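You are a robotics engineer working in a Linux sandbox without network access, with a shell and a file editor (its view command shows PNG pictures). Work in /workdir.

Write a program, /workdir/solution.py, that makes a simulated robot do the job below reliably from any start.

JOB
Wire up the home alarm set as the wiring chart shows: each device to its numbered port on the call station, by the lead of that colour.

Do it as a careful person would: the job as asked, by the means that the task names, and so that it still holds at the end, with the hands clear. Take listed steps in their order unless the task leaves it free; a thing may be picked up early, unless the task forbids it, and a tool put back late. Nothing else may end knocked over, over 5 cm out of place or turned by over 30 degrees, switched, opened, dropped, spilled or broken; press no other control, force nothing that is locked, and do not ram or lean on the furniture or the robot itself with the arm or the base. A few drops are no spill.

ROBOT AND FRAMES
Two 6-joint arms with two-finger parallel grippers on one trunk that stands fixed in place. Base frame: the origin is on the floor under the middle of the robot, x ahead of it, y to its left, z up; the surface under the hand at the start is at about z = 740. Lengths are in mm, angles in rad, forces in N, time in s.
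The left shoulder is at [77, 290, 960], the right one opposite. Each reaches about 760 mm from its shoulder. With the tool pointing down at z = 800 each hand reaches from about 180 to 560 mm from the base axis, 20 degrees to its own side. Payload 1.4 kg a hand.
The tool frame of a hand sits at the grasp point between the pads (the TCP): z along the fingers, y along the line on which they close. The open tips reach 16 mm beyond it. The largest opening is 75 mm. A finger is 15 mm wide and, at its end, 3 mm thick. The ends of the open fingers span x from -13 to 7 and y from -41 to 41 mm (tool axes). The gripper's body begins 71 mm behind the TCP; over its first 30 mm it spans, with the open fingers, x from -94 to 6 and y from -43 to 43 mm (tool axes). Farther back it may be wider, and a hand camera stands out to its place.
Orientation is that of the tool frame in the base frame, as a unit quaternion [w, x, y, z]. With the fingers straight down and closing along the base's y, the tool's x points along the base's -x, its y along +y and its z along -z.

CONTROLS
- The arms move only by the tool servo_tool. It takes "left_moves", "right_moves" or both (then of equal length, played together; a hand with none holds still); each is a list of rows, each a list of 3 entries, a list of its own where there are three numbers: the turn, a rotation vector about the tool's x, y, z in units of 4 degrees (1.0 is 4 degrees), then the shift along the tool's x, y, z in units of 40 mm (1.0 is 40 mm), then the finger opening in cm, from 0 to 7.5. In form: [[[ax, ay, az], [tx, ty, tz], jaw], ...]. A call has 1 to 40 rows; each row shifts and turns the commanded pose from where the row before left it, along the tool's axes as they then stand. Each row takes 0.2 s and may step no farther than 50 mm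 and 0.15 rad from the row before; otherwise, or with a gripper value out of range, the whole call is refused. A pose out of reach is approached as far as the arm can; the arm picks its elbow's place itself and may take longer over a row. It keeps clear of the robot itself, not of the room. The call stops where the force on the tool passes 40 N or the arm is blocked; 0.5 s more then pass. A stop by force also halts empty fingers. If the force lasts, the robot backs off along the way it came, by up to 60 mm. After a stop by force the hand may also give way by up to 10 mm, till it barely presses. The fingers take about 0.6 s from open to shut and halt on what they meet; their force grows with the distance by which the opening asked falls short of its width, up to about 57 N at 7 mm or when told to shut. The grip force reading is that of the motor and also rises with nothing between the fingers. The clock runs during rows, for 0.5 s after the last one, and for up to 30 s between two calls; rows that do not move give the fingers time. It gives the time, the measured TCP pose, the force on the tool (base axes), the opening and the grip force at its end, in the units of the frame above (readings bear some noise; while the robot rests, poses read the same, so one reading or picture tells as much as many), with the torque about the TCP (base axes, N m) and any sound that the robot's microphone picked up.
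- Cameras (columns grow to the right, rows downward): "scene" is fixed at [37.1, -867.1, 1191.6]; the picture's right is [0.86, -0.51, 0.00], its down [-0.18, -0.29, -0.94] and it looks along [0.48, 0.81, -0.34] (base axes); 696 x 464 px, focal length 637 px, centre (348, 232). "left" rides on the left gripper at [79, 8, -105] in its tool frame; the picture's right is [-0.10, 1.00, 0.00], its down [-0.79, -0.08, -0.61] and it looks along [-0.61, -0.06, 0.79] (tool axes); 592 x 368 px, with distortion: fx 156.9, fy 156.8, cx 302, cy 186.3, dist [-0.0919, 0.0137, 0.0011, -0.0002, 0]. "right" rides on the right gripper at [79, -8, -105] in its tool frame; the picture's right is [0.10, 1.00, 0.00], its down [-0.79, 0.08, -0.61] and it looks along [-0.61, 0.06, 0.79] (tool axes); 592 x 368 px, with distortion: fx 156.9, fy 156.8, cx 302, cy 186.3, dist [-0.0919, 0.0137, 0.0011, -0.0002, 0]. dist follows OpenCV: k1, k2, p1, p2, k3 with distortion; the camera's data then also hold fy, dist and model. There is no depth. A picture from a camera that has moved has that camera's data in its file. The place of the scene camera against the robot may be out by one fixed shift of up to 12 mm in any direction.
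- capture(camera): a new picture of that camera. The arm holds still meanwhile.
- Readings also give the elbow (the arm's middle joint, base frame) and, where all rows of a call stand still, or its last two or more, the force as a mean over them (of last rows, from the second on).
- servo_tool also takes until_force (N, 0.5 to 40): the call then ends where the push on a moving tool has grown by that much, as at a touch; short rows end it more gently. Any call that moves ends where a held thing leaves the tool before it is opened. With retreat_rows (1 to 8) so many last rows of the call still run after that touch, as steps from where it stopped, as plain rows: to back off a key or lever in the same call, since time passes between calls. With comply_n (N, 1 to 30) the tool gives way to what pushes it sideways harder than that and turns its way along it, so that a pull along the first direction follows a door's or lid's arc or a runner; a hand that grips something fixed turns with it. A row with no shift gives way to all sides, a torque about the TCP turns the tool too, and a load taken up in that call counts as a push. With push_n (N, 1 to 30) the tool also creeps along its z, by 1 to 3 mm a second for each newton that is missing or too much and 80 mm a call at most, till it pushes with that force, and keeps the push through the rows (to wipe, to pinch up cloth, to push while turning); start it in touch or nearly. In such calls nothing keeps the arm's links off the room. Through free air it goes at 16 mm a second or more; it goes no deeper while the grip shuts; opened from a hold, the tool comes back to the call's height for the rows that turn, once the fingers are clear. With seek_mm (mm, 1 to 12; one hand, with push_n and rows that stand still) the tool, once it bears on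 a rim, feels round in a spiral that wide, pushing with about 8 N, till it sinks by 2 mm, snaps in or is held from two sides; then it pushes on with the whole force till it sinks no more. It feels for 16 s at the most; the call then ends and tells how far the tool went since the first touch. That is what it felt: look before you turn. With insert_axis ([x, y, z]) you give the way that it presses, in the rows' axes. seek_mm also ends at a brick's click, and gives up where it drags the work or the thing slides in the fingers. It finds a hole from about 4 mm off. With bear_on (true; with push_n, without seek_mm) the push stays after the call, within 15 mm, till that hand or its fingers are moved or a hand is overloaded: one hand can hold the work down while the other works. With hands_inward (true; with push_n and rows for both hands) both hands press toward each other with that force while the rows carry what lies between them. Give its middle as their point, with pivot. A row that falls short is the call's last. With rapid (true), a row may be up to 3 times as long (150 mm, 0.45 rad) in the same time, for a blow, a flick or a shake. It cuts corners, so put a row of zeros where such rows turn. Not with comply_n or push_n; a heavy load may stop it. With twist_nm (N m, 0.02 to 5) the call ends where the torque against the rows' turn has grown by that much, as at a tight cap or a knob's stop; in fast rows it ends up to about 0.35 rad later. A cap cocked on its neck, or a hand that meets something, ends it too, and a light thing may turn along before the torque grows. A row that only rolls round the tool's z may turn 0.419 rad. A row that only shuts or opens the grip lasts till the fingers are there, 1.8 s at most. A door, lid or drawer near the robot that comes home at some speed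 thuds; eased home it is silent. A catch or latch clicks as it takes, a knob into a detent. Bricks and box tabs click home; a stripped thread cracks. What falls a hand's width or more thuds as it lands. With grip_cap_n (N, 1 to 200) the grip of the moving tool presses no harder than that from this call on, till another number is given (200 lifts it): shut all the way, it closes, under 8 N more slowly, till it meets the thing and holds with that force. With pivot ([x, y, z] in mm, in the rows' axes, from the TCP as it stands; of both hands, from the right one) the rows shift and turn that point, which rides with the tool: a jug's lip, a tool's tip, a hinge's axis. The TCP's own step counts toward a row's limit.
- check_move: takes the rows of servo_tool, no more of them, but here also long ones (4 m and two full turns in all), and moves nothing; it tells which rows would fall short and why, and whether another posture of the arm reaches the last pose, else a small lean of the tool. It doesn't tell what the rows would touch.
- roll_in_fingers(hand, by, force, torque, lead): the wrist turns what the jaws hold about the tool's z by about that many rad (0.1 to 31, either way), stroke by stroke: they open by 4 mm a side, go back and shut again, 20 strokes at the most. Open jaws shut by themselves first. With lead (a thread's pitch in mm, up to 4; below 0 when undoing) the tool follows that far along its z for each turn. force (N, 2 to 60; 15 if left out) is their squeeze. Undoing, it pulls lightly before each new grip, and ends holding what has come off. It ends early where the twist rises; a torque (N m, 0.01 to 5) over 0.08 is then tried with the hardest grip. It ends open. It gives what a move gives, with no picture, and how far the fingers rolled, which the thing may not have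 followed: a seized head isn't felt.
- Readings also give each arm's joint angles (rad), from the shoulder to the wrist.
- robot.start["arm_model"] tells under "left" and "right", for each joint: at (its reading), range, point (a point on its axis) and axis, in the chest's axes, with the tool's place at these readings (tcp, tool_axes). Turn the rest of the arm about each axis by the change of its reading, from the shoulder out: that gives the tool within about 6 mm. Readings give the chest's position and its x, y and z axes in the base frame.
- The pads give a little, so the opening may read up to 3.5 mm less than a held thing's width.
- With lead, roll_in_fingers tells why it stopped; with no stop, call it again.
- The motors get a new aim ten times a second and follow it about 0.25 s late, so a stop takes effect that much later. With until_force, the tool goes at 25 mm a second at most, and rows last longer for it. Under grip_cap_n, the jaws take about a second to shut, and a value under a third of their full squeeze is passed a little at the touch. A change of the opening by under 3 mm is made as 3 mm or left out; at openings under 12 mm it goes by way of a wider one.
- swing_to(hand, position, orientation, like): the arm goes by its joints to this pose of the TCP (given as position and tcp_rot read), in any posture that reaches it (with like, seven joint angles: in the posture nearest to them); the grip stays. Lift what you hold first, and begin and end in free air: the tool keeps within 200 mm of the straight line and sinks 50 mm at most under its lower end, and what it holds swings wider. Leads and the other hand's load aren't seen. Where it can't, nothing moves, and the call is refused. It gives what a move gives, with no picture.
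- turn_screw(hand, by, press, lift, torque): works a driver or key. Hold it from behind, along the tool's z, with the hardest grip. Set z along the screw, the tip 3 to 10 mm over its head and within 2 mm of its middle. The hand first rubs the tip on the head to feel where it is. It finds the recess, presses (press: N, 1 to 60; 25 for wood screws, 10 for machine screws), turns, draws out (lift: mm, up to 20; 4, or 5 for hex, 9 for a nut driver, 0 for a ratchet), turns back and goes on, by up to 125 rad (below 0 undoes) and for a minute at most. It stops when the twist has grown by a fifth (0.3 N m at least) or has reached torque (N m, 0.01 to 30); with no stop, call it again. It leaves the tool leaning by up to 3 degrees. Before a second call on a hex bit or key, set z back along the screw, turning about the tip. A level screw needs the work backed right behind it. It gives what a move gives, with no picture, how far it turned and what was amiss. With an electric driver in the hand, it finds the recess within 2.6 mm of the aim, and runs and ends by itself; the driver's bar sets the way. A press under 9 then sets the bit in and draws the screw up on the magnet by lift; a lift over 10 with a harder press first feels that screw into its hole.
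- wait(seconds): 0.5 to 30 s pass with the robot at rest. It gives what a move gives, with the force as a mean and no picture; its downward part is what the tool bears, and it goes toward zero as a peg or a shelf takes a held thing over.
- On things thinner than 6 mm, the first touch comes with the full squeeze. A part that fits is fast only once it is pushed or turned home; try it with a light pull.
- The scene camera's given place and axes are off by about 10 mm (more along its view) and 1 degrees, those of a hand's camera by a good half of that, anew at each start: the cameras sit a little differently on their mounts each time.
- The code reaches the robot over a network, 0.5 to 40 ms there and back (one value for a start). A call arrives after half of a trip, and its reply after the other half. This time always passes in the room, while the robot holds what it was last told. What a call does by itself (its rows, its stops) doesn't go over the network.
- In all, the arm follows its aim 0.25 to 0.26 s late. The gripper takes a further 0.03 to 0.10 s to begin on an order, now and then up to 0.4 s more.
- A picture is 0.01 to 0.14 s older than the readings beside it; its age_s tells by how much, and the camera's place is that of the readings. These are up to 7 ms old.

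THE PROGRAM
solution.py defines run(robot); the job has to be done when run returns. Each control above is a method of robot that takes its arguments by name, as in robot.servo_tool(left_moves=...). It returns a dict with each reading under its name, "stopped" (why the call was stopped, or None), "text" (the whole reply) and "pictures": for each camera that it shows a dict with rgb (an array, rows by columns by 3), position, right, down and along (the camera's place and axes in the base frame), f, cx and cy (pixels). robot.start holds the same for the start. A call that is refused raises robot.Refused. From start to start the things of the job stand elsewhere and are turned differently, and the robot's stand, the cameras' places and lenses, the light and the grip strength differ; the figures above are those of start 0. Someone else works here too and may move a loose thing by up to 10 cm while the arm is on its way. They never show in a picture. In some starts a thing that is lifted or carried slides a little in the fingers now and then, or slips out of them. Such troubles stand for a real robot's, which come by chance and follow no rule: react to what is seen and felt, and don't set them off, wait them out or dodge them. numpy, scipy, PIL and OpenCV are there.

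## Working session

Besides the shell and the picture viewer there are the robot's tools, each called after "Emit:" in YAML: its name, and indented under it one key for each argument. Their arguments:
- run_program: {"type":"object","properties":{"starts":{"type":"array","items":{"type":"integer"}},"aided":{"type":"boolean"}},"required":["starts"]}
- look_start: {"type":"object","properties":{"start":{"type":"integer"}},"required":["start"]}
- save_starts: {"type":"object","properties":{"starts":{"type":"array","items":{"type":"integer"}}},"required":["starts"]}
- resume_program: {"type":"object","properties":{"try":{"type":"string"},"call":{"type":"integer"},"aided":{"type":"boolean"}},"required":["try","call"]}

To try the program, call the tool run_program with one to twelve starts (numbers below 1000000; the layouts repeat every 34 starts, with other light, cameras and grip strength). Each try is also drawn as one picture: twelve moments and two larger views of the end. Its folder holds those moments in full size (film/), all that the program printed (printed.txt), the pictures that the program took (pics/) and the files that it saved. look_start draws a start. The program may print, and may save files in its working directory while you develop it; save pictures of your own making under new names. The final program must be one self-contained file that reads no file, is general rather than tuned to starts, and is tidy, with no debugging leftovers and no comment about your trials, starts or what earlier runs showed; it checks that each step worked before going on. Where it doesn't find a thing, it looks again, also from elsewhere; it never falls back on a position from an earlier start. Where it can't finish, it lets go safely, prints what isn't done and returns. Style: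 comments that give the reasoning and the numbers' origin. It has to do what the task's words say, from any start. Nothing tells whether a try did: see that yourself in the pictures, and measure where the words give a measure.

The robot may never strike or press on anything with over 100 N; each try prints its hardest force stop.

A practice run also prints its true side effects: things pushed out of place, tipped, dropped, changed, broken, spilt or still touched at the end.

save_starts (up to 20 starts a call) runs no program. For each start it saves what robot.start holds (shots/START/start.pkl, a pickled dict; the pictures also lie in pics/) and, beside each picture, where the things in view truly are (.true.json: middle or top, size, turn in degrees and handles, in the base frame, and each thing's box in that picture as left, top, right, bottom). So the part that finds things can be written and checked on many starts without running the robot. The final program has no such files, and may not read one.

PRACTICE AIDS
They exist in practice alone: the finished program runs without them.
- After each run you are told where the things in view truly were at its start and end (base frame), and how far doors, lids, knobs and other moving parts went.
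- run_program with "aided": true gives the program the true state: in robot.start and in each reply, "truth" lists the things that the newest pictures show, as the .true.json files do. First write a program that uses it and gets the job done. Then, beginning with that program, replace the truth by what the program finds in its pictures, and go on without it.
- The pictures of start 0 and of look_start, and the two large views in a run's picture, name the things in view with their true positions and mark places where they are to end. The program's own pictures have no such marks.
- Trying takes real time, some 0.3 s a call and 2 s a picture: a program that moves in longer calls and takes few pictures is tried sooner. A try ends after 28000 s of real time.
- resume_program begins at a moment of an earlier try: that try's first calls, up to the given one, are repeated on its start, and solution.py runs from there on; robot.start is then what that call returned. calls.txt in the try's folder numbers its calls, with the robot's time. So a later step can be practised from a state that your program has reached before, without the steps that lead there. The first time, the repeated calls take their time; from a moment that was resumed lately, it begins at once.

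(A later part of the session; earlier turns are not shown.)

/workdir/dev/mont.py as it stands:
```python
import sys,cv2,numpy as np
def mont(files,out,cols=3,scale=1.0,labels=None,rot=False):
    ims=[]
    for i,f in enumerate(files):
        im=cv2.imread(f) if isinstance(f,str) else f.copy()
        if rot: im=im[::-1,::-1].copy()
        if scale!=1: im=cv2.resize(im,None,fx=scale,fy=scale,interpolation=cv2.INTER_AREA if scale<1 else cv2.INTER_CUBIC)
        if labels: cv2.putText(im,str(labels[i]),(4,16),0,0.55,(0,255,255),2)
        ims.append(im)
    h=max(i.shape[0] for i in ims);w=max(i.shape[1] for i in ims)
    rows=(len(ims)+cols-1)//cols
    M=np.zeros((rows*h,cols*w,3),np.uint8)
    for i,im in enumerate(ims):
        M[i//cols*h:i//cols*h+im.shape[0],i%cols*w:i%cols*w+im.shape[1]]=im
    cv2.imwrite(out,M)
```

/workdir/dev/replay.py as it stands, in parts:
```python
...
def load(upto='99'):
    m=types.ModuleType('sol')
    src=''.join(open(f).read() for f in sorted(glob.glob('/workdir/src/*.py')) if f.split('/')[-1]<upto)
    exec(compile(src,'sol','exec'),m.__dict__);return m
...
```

```bash
cd /workdir && cat > dev/fricfit2.py <<'EOF'
import sys;sys.path.insert(0,'dev')
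from fricfit import *
from scipy.optimize import least_squares
np.set_printoptions(precision=1)
def sim2(x,sel,gain=0.35,keep=0.95,detail=False):
    E=[];s={}
    for r in R:
        b=s.get(r['key'],np.zeros(6))
        if not r['ok']: s[r['key']]=keep*b;continue
        lv=np.r_[0,r['lev'],0,0]
        f=(x[:6]+x[6:12]*lv)/1000;b0=(x[12:18]+x[18:24]*lv)/1000
        q=r['q0'].copy()
        for c in r['C'][1:]: q=np.clip(q,c-b-b0-f,c-b-b0+f)
        e=r['q']-q
        if sel(r): E.append(np.r_[r['J']@e,1000*e] if not detail else (r,np.r_[r['J']@e,1000*e]))
        s[r['key']]=keep*b-gain*e
    return np.array(E) if not detail else E
x=np.r_[8.5,21,17,20,13.5,15,np.zeros(18)]
al=lambda r:np.abs(r['q']-r['q0']).max()>0.003
x=least_squares(lambda x:np.r_[(sim2(x,al)*[1,1,1,.2,.2,.2,.2,.2,.2]).ravel(),0.1*x[6:]],x,diff_step=None,max_nfev=8).x
print(x.reshape(4,6))
for gain,keep in((0,0),(0.15,1),(.25,.95),(.35,.95),(.5,.9)):
    E=sim2(x,small,gain,keep);B=sim2(x,big,gain,keep);print(gain,np.sqrt((E**2).mean(0)),np.sqrt((B**2).mean(0))[:3])
for key in sorted({r['key'] for r in R}):
    E=np.array([e for r,e in sim2(x,al,0,0,True) if r['key']==key and r['ok']])
    if len(E):print(key,len(E),E.mean(0)[3:],E.std(0)[3:])
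EOF
python dev/fricfit2.py
```

```text
[[ 6.1 21.  16.  17.7 14.  13.7]
 [ 0.   6.5  1.7  5.8 -0.   0. ]
 [ 0.2 -4.4 -3.7  0.5  1.8  0.8]
 [-0.  -2.5  4.1 -6.8  0.   0. ]]
0 [2.4 1.2 1.8 3.4 4.5 6.  7.7 4.  3.3] [2.1 1.6 2.2]
0.15 [2.  1.  1.4 3.  3.4 5.  7.  4.1 3.5] [2.  1.6 1.8]
0.25 [2.  1.  1.4 2.8 3.4 4.9 7.1 4.  3.4] [1.9 1.6 1.7]
0.35 [2.  1.  1.4 2.8 3.4 4.9 7.1 4.1 3.5] [2.  1.6 1.7]
0.5 [2.  0.9 1.4 2.7 3.4 4.9 7.3 4.4 3.8] [2.  1.7 1.7]
(16, 2, 'left') 72 [-0.  -2.5 -0.1  1.9 -0.3  0.4] [4.3 4.6 6.9 7.6 3.8 4.1]
(16, 2, 'right') 59 [-0.4 -1.4 -0.3  0.9  0.5  0.7] [3.8 5.  6.6 7.5 4.6 4.2]
(16, 4, 'left') 91 [-0.6 -1.9 -2.   2.3 -0.2  0.1] [3.5 5.3 6.1 6.4 4.4 3.3]
(16, 4, 'right') 48 [ 0.5  1.9 -0.   1.2  1.1  2.6] [3.8 6.3 6.7 7.6 4.8 5.8]
(16, 8, 'left') 57 [ 1.  -2.1 -2.2  1.9  0.6  0.5] [2.6 3.4 4.8 6.1 3.1 3.5]
(16, 8, 'right') 64 [-0.1 -0.6 -0.6  7.3 -1.1  0.4] [3.4 4.6 6.7 6.5 5.3 4.1]
(16, 10, 'left') 81 [ 0.8 -1.1 -2.4  2.6  0.6  0.5] [3.4 3.8 4.6 6.3 4.  3.7]
(16, 10, 'right') 84 [ 0.5 -2.5  3.   3.3 -1.2  0.4] [3.8 4.4 7.2 6.2 5.2 4.4]
(16, 19, 'left') 55 [-0.6 -1.4 -0.9  0.6  0.3  0.5] [3.2 6.  6.6 7.5 5.  4.1]
(16, 19, 'right') 1 [-9.3 -3.5 -1.3  1.9  3.1  4.1] [0. 0. 0. 0. 0. 0.]
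(16, 21, 'left') 121 [ 0.1 -1.8  0.8  0.9  3.   0.3] [4.3 3.7 4.8 5.4 4.1 3.5]
(16, 21, 'right') 56 [ 1.9 -2.5  0.3  0.9  0.4  0.4] [3.3 3.2 4.2 6.  4.6 3.7]
(17, 4, 'left') 195 [-0.7 -1.2 -1.7 -0.  -0.6 -0.8] [3.7 5.  6.  6.8 7.1 7.2]
(17, 4, 'right') 75 [ 0.2  3.2  0.6 -1.6  1.   2.3] [ 5.  13.9  7.6  8.3  5.9  7.6]
(17, 10, 'left') 116 [ 0.6 -1.8 -2.1  1.7  0.5  0.2] [3.7 3.7 5.3 7.3 4.1 3.7]
(17, 10, 'right') 87 [ 0.4 -2.7  2.7  2.7 -1.   0. ] [4.6 4.8 8.1 7.1 4.8 5.1]
(17, 17, 'left') 69 [-0.8 -0.1 -2.   1.6  1.1  1.5] [3.1 5.4 6.5 8.1 5.2 5.7]
(17, 17, 'right') 79 [ 2.2 -3.8  1.2  3.4  0.   0.8] [ 4.5  5.8 11.2  8.5  4.3  4.8]
(17, 19, 'left') 94 [ 0.1 -2.3 -0.3  1.4 -0.   0.4] [3.6 4.2 6.4 6.4 6.  4.8]
(17, 19, 'right') 82 [-3.1  0.6 -1.9  3.4  0.5  0.3] [7.2 8.6 8.4 9.5 5.3 4. ]
(17, 21, 'left') 79 [ 0.2 -1.4  0.8 -0.3  1.1  0. ] [3.6 4.1 4.  5.7 4.9 3.4]
(17, 21, 'right') 63 [ 0.7 -1.3  0.9  1.6  2.5 -0.2] [3.  3.9 3.9 5.6 5.2 4. ]
```

```bash
cd /workdir && python dev/sum.py 17 | cut -c1-900; cat dev/m.py | head -30 | cut -c1-200; grep -E 'survey|tow|cord' runs/017_start4/dbg.txt | head -24 | cut -c1-200
```

```text
4: 13:tow r 31:tow r 51:tow r S S 125:tow g 142:tow g 160:tow g 197:stop(blocked) 198:MISS 205:stop(blocked) 206:stop(blocked) 206:nosnap 208:stop(blocked) 208:nosnap 210:stop(blocked) 210:nosnap 215:gap5.3/0.88 220:nosnap 222:stop(blocked) 222:nosnap 224:stop(blocked) 224:nosnap 229:gap5.8/0.84 234:nosnap 236:stop(blocked) 236:nosnap 238:stop(blocked) 238:nosnap 243:gap6.1/0.94 248:nosnap 250:stop(blocked) 250:nosnap 252:stop(blocked) 252:nosnap 257:gap6.3/0.88 S S S 351:tow b 367:tow b 385:tow b 421:stop(blocked) 422:MISS 429:stop(blocked) 430:stop(blocked) S S 467:gap2.2/0.96 469:gap7.3/0.8 474:stop(blocked) 474:nosnap 476:stop(blocked) 476:nosnap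 478:stop(blocked) 478:nosnap 483:gap8.2/0.86 488:stop(blocked) 488:nosnap 490:stop(blocked) 490:nosnap 492:stop(blocked) 492:nosnap 497:gap7.8/0.9 502:nosnap 504:stop(blocked) 504:nosnap 506:stop(blocked) 506:nosnap 511:gap8.9/0.86 516:stop(
10: 13:tow r 51:stop(blocked) S S 89:tow g 105:tow g 123:tow g 161:stop(blocked) S 188:MISS 202:stop(blocked) 202:nosnap 204:stop(blocked) 204:nosnap 206:stop(blocked) 206:nosnap 211:gap2.3/-0.01 213:gap1.4/-0.16 225:<the green lead cannot be taken anywhere> 240:tow g 257:tow g S 313:tow y S S 386:tow b 401:tow b S S (489 calls)
17: S 42:tow r S 86:tow g 122:MISS 130:stop(blocked) S 157:nosnap S S S 241:tow b 257:tow b 275:tow b 316:stop(blocked) S S (369 calls)
19: S S 71:tow g 112:stop(blocked) S 119:<the green lead cannot be taken anywhere> 124:<the green lead cannot be taken anywhere> 131:tow g 141:<the left hand did not get to its place (None)> 143:<the left hand cannot reach [-79. 328.  85.]> S S 210:tow b 226:tow b 244:tow b 281:MISS 295:stop(blocked) S 322:nosnap S 336:gap3.0/0.7 341:stop(blocked) 341:nosnap 343:stop(blocked) 343:nosnap 345:stop(blocked) 345:nosnap 360:tow g 409:nosnap S 439:gap2.1/1.01 (444 calls)
20: 13:tow r S 76:nosnap 77:<the pin has missed the port 1 socket> 85:gap3.0/0.0 87:gap3.2/-0.0 S 118:tow g 118:<the left hand has no clear way to [109. 407.  88.]> 125:tow g S 195:nosnap 197:nosnap 199:nosnap 204:gap2.9/-0.0 204:<the left hand has no clear way to [-60. -23.  95.]> 209:gap2.8/-0.0 209:<the left hand has no clear way to [-60. -23.  95.]> 214:gap2.9/-0.0 219:gap0.0/-0.0 224:gap1.9/-0.0 229:gap1.7/-0.0 234:gap-2.7/-0.0 253:stop(force) 253:<the right hand did not get to its place (stopped in row 4 (right hand): the force on the tool passed its limit at 40 N (the readings are from after the stop); the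 commanded pose is now the measured one)> 283:stop(blocked) 284:MISS 291:stop(blocked) 292:MISS 303:stop(blocked) 304:MISS 305:<the plug does not go into the gas socket> 313:gap-9.6/0.01 315:gap-1.1/-0.0 342:stop(blocked) 343:stop(blocked) S 350:tow y S 392:gap2.2/0.99 396:tow b 
21: 13:tow r S S 97:tow g 136:stop(blocked) 137:MISS 145:stop(blocked) S S S S 246:tow b 282:stop(blocked) S S (333 calls)
ctl mean [-0.  -0.1  0.1] sd [1.6 1.4 1.6] max [4.7 5.4 6.6]
import sys,glob,os;sys.path.insert(0,'/workdir/dev')
from mont import *
def picfiles(run):
    calls=[int(l.split()[0]) for l in open(run+'/calls.txt') if l.split()[-1]=='capture']
    fs=[f for f in sorted(glob.glob(run+'/pics/*.png'),key=lambda f:int(os.path.basename(f).split('_')[0])) if not os.path.basename(f).startswith('000')]
    return dict(zip(calls[len(calls)-len(fs):],fs))
if __name__=='__main__':
    # m.py cols f|h|c run:start calls... [run:start calls...]
    cols=int(sys.argv[1]);crop=sys.argv[2];cs=[]
    if os.path.exists('/workdir/view/m.png'):os.remove('/workdir/view/m.png')
    for a in sys.argv[3:]:
        if ':' in a: s=a.split(':')[1];P=picfiles('/workdir/runs/%03d_start%s'%(int(a.split(':')[0]),s))
        elif '-' in a: lo,hi=map(int,a.split('-'));cs+=[(s,c,P[c]) for c in P if lo<=c<=hi]
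        else: c=max(c for c in P if c<=int(a));cs.append((s,c,P[c]))
    ims=[]
    for s,c,f in cs:
        im=cv2.imread(f)
        if 'scene' not in f:
            im=im[::-1,::-1]
            if crop=='c': im=cv2.resize(im[140:250,225:355],None,fx=2.3,fy=2.3,interpolation=cv2.INTER_CUBIC)
        if crop=='h': im=cv2.resize(im[60:,40:-40],None,fx=0.7,fy=0.7,interpolation=cv2.INTER_AREA)
        ims.append(np.ascontiguousarray(im))
    mont(ims,'/workdir/view/m.png',cols,1.0,[f'{s}:{c}' for s,c,f in cs])
[13] survey red 2 [(array([110., 302.]), -32, 0.98, 44), (array([137., 344.]), -30, 0.65, 44)]
[13] tow red 0 25 10 0 1 [  4.5 367.8  18. ] [-175.3  310.    23. ]
[15] cord 1.02 [-0. -0.  0.]
[31] survey red 2 [(array([-44., 326.]), 7, 0.89, 44), (array([-30., 345.]), -3, 0.86, 44)]
[31] tow red 0 29 10 0 1 [-187.5  312.2   18. ] [-176.4  342.1   23. ]
[33] cord 1.0 [-0.1 -0.6  0. ]
[51] survey red 2 [(array([-44., 326.]), 7, 0.92, 44), (array([-30., 345.]), -3, 0.87, 44)]
[51] tow red 0 21 10 0 1 [-147.3  311.9   18. ] [-176.4  257.2   23. ]
[53] cord 0.98 [-0.  -0.4  0. ]
[69] survey red 2 [(array([-54., 339.]), 13, 1.0, 44), (array([-67., 279.]), 15, 0.98, 44)]
[96] survey red 1 [(array([-58., 331.]), 43, 1.01, 44)]
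[125] survey green 2 [(array([204., 359.]), 15, 0.81, 44), (array([191., 406.]), 20, 0.77, 44)]
[125] tow green 1 25 10 0 1 [ 70.8 408.4  18. ] [-181.9  339.6   23. ]
[127] cord 0.93 [0.2 2.5 0. ]
[142] survey green 2 [(array([-49., 329.]), 23, 0.69, 44), (array([-66., 332.]), 21, 0.63, 44)]
[142] tow green 1 29 10 0 1 [-185.1  300.8   18. ] [-182.   352.9   23. ]
[144] cord 0.98 [ 0.1 -0.3  0. ]
[160] survey green 2 [(array([-34., 327.]), 10, 0.83, 44)]
[160] tow green 0 23 10 0 1 [-140.8  352.6   18. ] [-175.4  265.5   23. ]
[162] cord 0.94 [-0.  -1.5  0. ]
[178] survey green 2 [(array([-58., 331.]), 20, 1.0, 44), (array([-64., 271.]), 25, 0.99, 44)]
[259] survey green 1 [(array([-56., 331.]), 30, 0.99, 44)]
[297] survey yellow 1 [(array([-101., -323.]), 7, 0.99, 29), (array([ -95., -375.]), 7, 0.96, 30)]
[324] survey yellow 1 [(array([ -96., -353.]), -63, 0.95, 44)]
```

```bash
cd /workdir && python dev/m.py 4 h 17:4 13 15 18 22 31 33 36 40 51 56 60 69 && python -c "
import cv2;print(cv2.imread('view/m.png').shape)"
```

```text
(648, 1432, 3)
```

View /workdir/view/m.png

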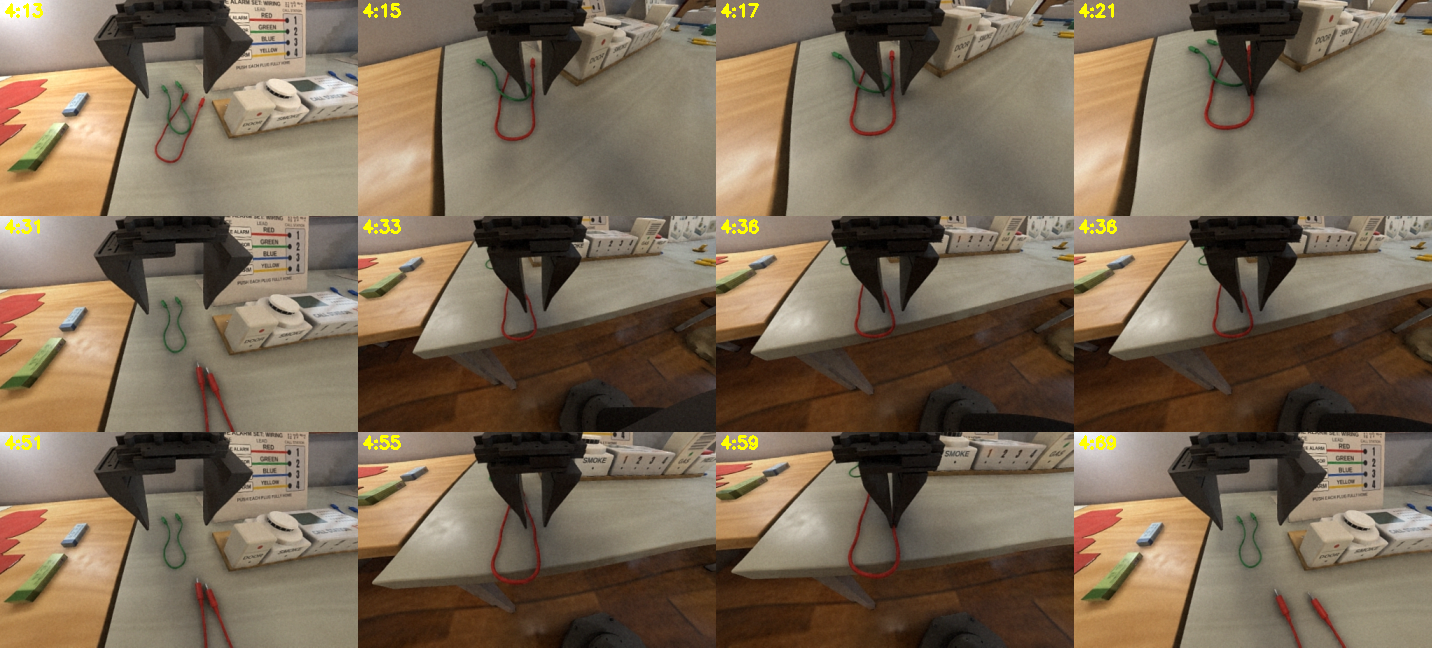

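```bash
cd /workdir && grep -E 'survey|tow|cord|TROUBLE|held' runs/017_start19/dbg.txt | sed -n 5,20p | cut -c1-170;  grep -E 'survey|tow|cord|TROUBLE|held' runs/017_start10/dbg.txt | sed -n 16,32p | cut -c1-170; python dev/m.py 4 h 17:19 71 88 117 119 133 139 147 17:10 186 225 240 257 275
```

```text
[71] survey green 2 [(array([180., 305.]), 39, 0.82, 44)]
[71] tow green 0 27 25 0 1 [ 65.5 321.3  18. ] [-153.6  339.2   23. ]
[73] cord 0.95 [0.  0.8 0. ]
[86] survey green 1 [(array([-54., 303.]), 34, 0.95, 44), (array([-25., 287.]), 40, 0.94, 44)]
[94] held [ 10.5   0.  -15.5] -0.3
[119] survey green 1 [(array([ -5., 280.]), 75, 0.93, 20)]
[119] TROUBLE the green lead cannot be taken anywhere
[124] survey green 1 [(array([ -3., 280.]), 74, 0.97, 20)]
[124] TROUBLE the green lead cannot be taken anywhere
[131] survey green 2 [(array([ -5., 279.]), 75, 1.0, 44)]
[131] tow green 0 31 10 0 0.5 [-102.   293.4   18. ] [-143.9  368.2   23. ]
[133] cord 0.7 [-3.8 -1.8  0. ]
[141] TROUBLE the left hand did not get to its place (None)
[143] TROUBLE the left hand cannot reach [-79. 328.  85.]
[154] survey yellow 1 [(array([-121., -319.]), -25, 1.0, 44), (array([ -99., -272.]), -25, 0.98, 39)]
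[162] held [  4.5  -0.  -16.8] -0.79
[125] cord 1.0 [-0.2  0.8  0. ]
[141] survey green 2 [(array([-76., 287.]), 18, 1.01, 34), (array([-74., 374.]), 27, 1.0, 35)]
[149] held [ 15.   -0.  -10.6] -0.01
[168] survey green 1 [(array([-74., 373.]), 37, 1.01, 44)]
[176] held [  7.9   0.  -13.8] -0.46
[225] survey green 6 [(array([-14.,  18.]), -48, 0.8, 44)]
[225] TROUBLE the green lead cannot be taken anywhere
[240] survey green 6 [(array([-15.,  18.]), -48, 0.86, 44)]
[240] tow green 0 39 10 25 1 [-135.   144.6   18. ] [-195.1  292.4   23. ]
[242] cord 1.02 [ 4.6 -2.3  0. ]
[257] survey green 2 [(array([-127.,  105.]), -102, 0.72, 44)]
[257] tow green 0 15 10 0 1 [-134.1  176.3   18. ] [-143.7  316.9   23. ]
[259] cord 1.01 [0.5 0.3 0. ]
[277] survey green 3 [(array([-99., 372.]), 57, 1.01, 39)]
[285] held [ 15.6   0.  -13.2] -0.08
[313] survey yellow 1 [(array([  80., -301.]), 22, 0.9, 44), (array([  96., -350.]), 20, 0.79, 44)]
[313] tow yellow 0 25 10 0 1 [ -36.6 -344.4   18. ] [-164.8 -308.6   23. ]
```

View /workdir/view/m.png

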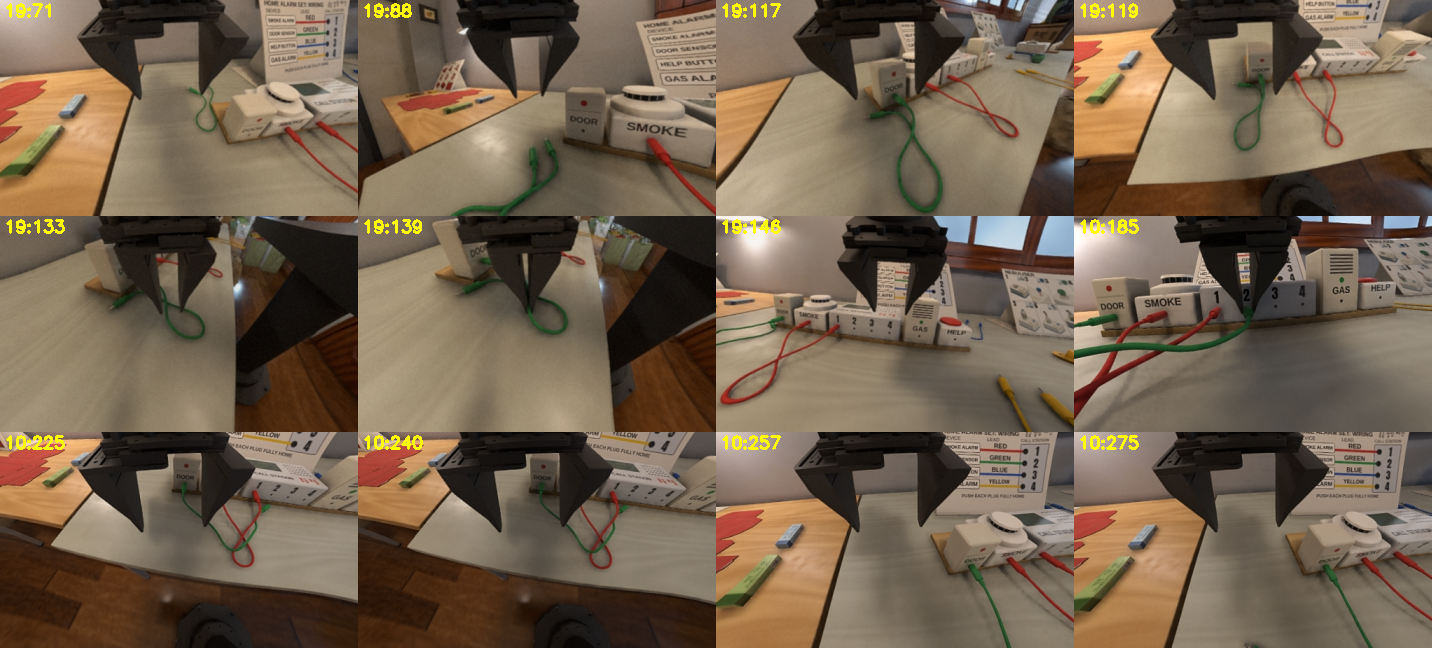

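```bash
cd /workdir && python - <<'EOF'
import pickle,numpy as np
np.set_printoptions(suppress=True,precision=2,linewidth=200)
def show(n,s,ks,side):
    D=pickle.load(open('runs/%03d_start%d/log.pkl'%(n,s),'rb'))
    for k in ks:
        e=D['log'][k-1]
        if 'r' not in e: print(k,e['name'],e.get('refused'));continue
        r=e['r']
        if side+'_position' not in r: print(k,e['name']);continue
        print(k,e['name'],len(e['kw'].get(side+'_moves',[])),r[side+'_position'],r[side+'_joint angles'],r[side+'_force'],' '.join(l for l in r['text'].split('\n') if not l.startswith(('left','right','chest','time')))[:330])
    return D
D=show(17,19,range(137,144),'left');print(D['start']['arm_model']['left']['range'])
show(17,20,range(247,256),'right')
EOF
grep -E '^\[2[45].\]' runs/017_start20/dbg.txt | cut -c1-200;  python dev/m.py 4 h 17:20 243-262
```

```text
137 servo_tool 2 [366.9, 293.6, 756.6] [0.079, 0.508, 0.0, 2.154, 0.421, 1.452, -1.031] [3.6, 0.7, -0.3] stops so far: 1
138 servo_tool 4 [366.6, 293.0, 756.5] [0.08, 0.508, 0.0, 2.154, 0.421, 1.452, -1.031] [3.5, 0.3, 0.1] stops so far: 1
139 capture
140 servo_tool 5 [369.2, 292.4, 791.8] [0.082, 0.414, 0.0, 2.114, 0.555, 1.452, -1.033] [0.2, 0.4, -2.6] stops so far: 1
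141 servo_tool 13 [389.9, 333.2, 770.8] [-0.178, 0.428, 0.0, 2.224, 0.436, 1.187, -2.042] [9.1, -14.2, 2.1] stops so far: 1
142 swing_to 0 [398.1, 325.5, 773.1] [-0.171, 0.428, 0.0, 2.224, 0.408, 1.148, -2.044] [1.8, -2.0, -1.2] stops so far: 1
143 servo_tool 4 [393.9, 329.1, 771.9] [-0.171, 0.428, 0.0, 2.224, 0.424, 1.175, -2.044] [-0.6, -0.7, 0.0] stops so far: 1
[[-2.58309, 3.01942], [-1.53589, 2.05949], [0.0, 0.0], [0.03491, 3.05433], [-1.53589, 1.53589], [0.03491, 3.10669], [-2.05949, 2.05949]]
247 servo_tool 6 [373.1, -385.6, 870.9] [-0.216, 0.382, 0.0, 1.801, 0.901, 1.611, -0.225] [-5.4, 0.8, -0.1] 
248 capture
249 servo_tool 11 [374.9, -278.9, 870.4] [0.168, -0.185, 0.0, 2.66, -0.15, 1.822, 0.23] [4.9, -0.6, -0.2] 
250 capture
251 servo_tool 10 [377.2, -282.4, 772.1] [0.161, 0.328, 0.0, 2.775, -0.768, 1.829, 0.222] [0.3, 1.1, 2.8] 
252 capture
253 servo_tool 4 [378.0, -281.8, 764.6] [0.161, 0.379, 0.0, 2.772, -0.813, 1.827, 0.227] [-1.9, 0.2, 4.4] stops so far: 1, the hardest at 40 N stopped in row 4 (right hand): the force on the tool passed its limit at 40 N (the readings are from after the stop); the commanded pose is now the measured one
254 swing_to 0 [377.9, -281.8, 764.6] [0.161, 0.377, 0.0, 2.773, -0.813, 1.827, 0.227] [-2.0, -0.7, 3.2] stops so far: 1, the hardest at 40 N
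255 servo_tool 4 [377.9, -281.8, 764.6] [0.161, 0.377, 0.0, 2.773, -0.815, 1.827, 0.227] [-1.4, 0.4, 3.0] stops so far: 1, the hardest at 40 N
[246] board right [460.5 -94.8 739.9] 0.34 [ 5.1 -0.2 -4. ]
[248] survey yellow 1 [(array([ -81., -184.]), -9, 1.01, 44), (array([ -89., -235.]), -10, 1.0, 44)]
[250] hover 13 [(array([ 1.6, -0.2]), 0, 1.0)]
[253]   ! servo_tool stopped in row 4 (right hand): the force on the tool passed its limit at 40 N (the readings are from after the stop); the commanded pose is now the measured one | stops so far: 1,
[253] TROUBLE the right hand did not get to its place (stopped in row 4 (right hand): the force on the tool passed its limit at 40 N (the readings are from after the stop); the commanded pose is now t
[258] survey yellow 1 [(array([ -81., -185.]), -10, 1.01, 44), (array([ -89., -235.]), -9, 1.01, 44)]
```

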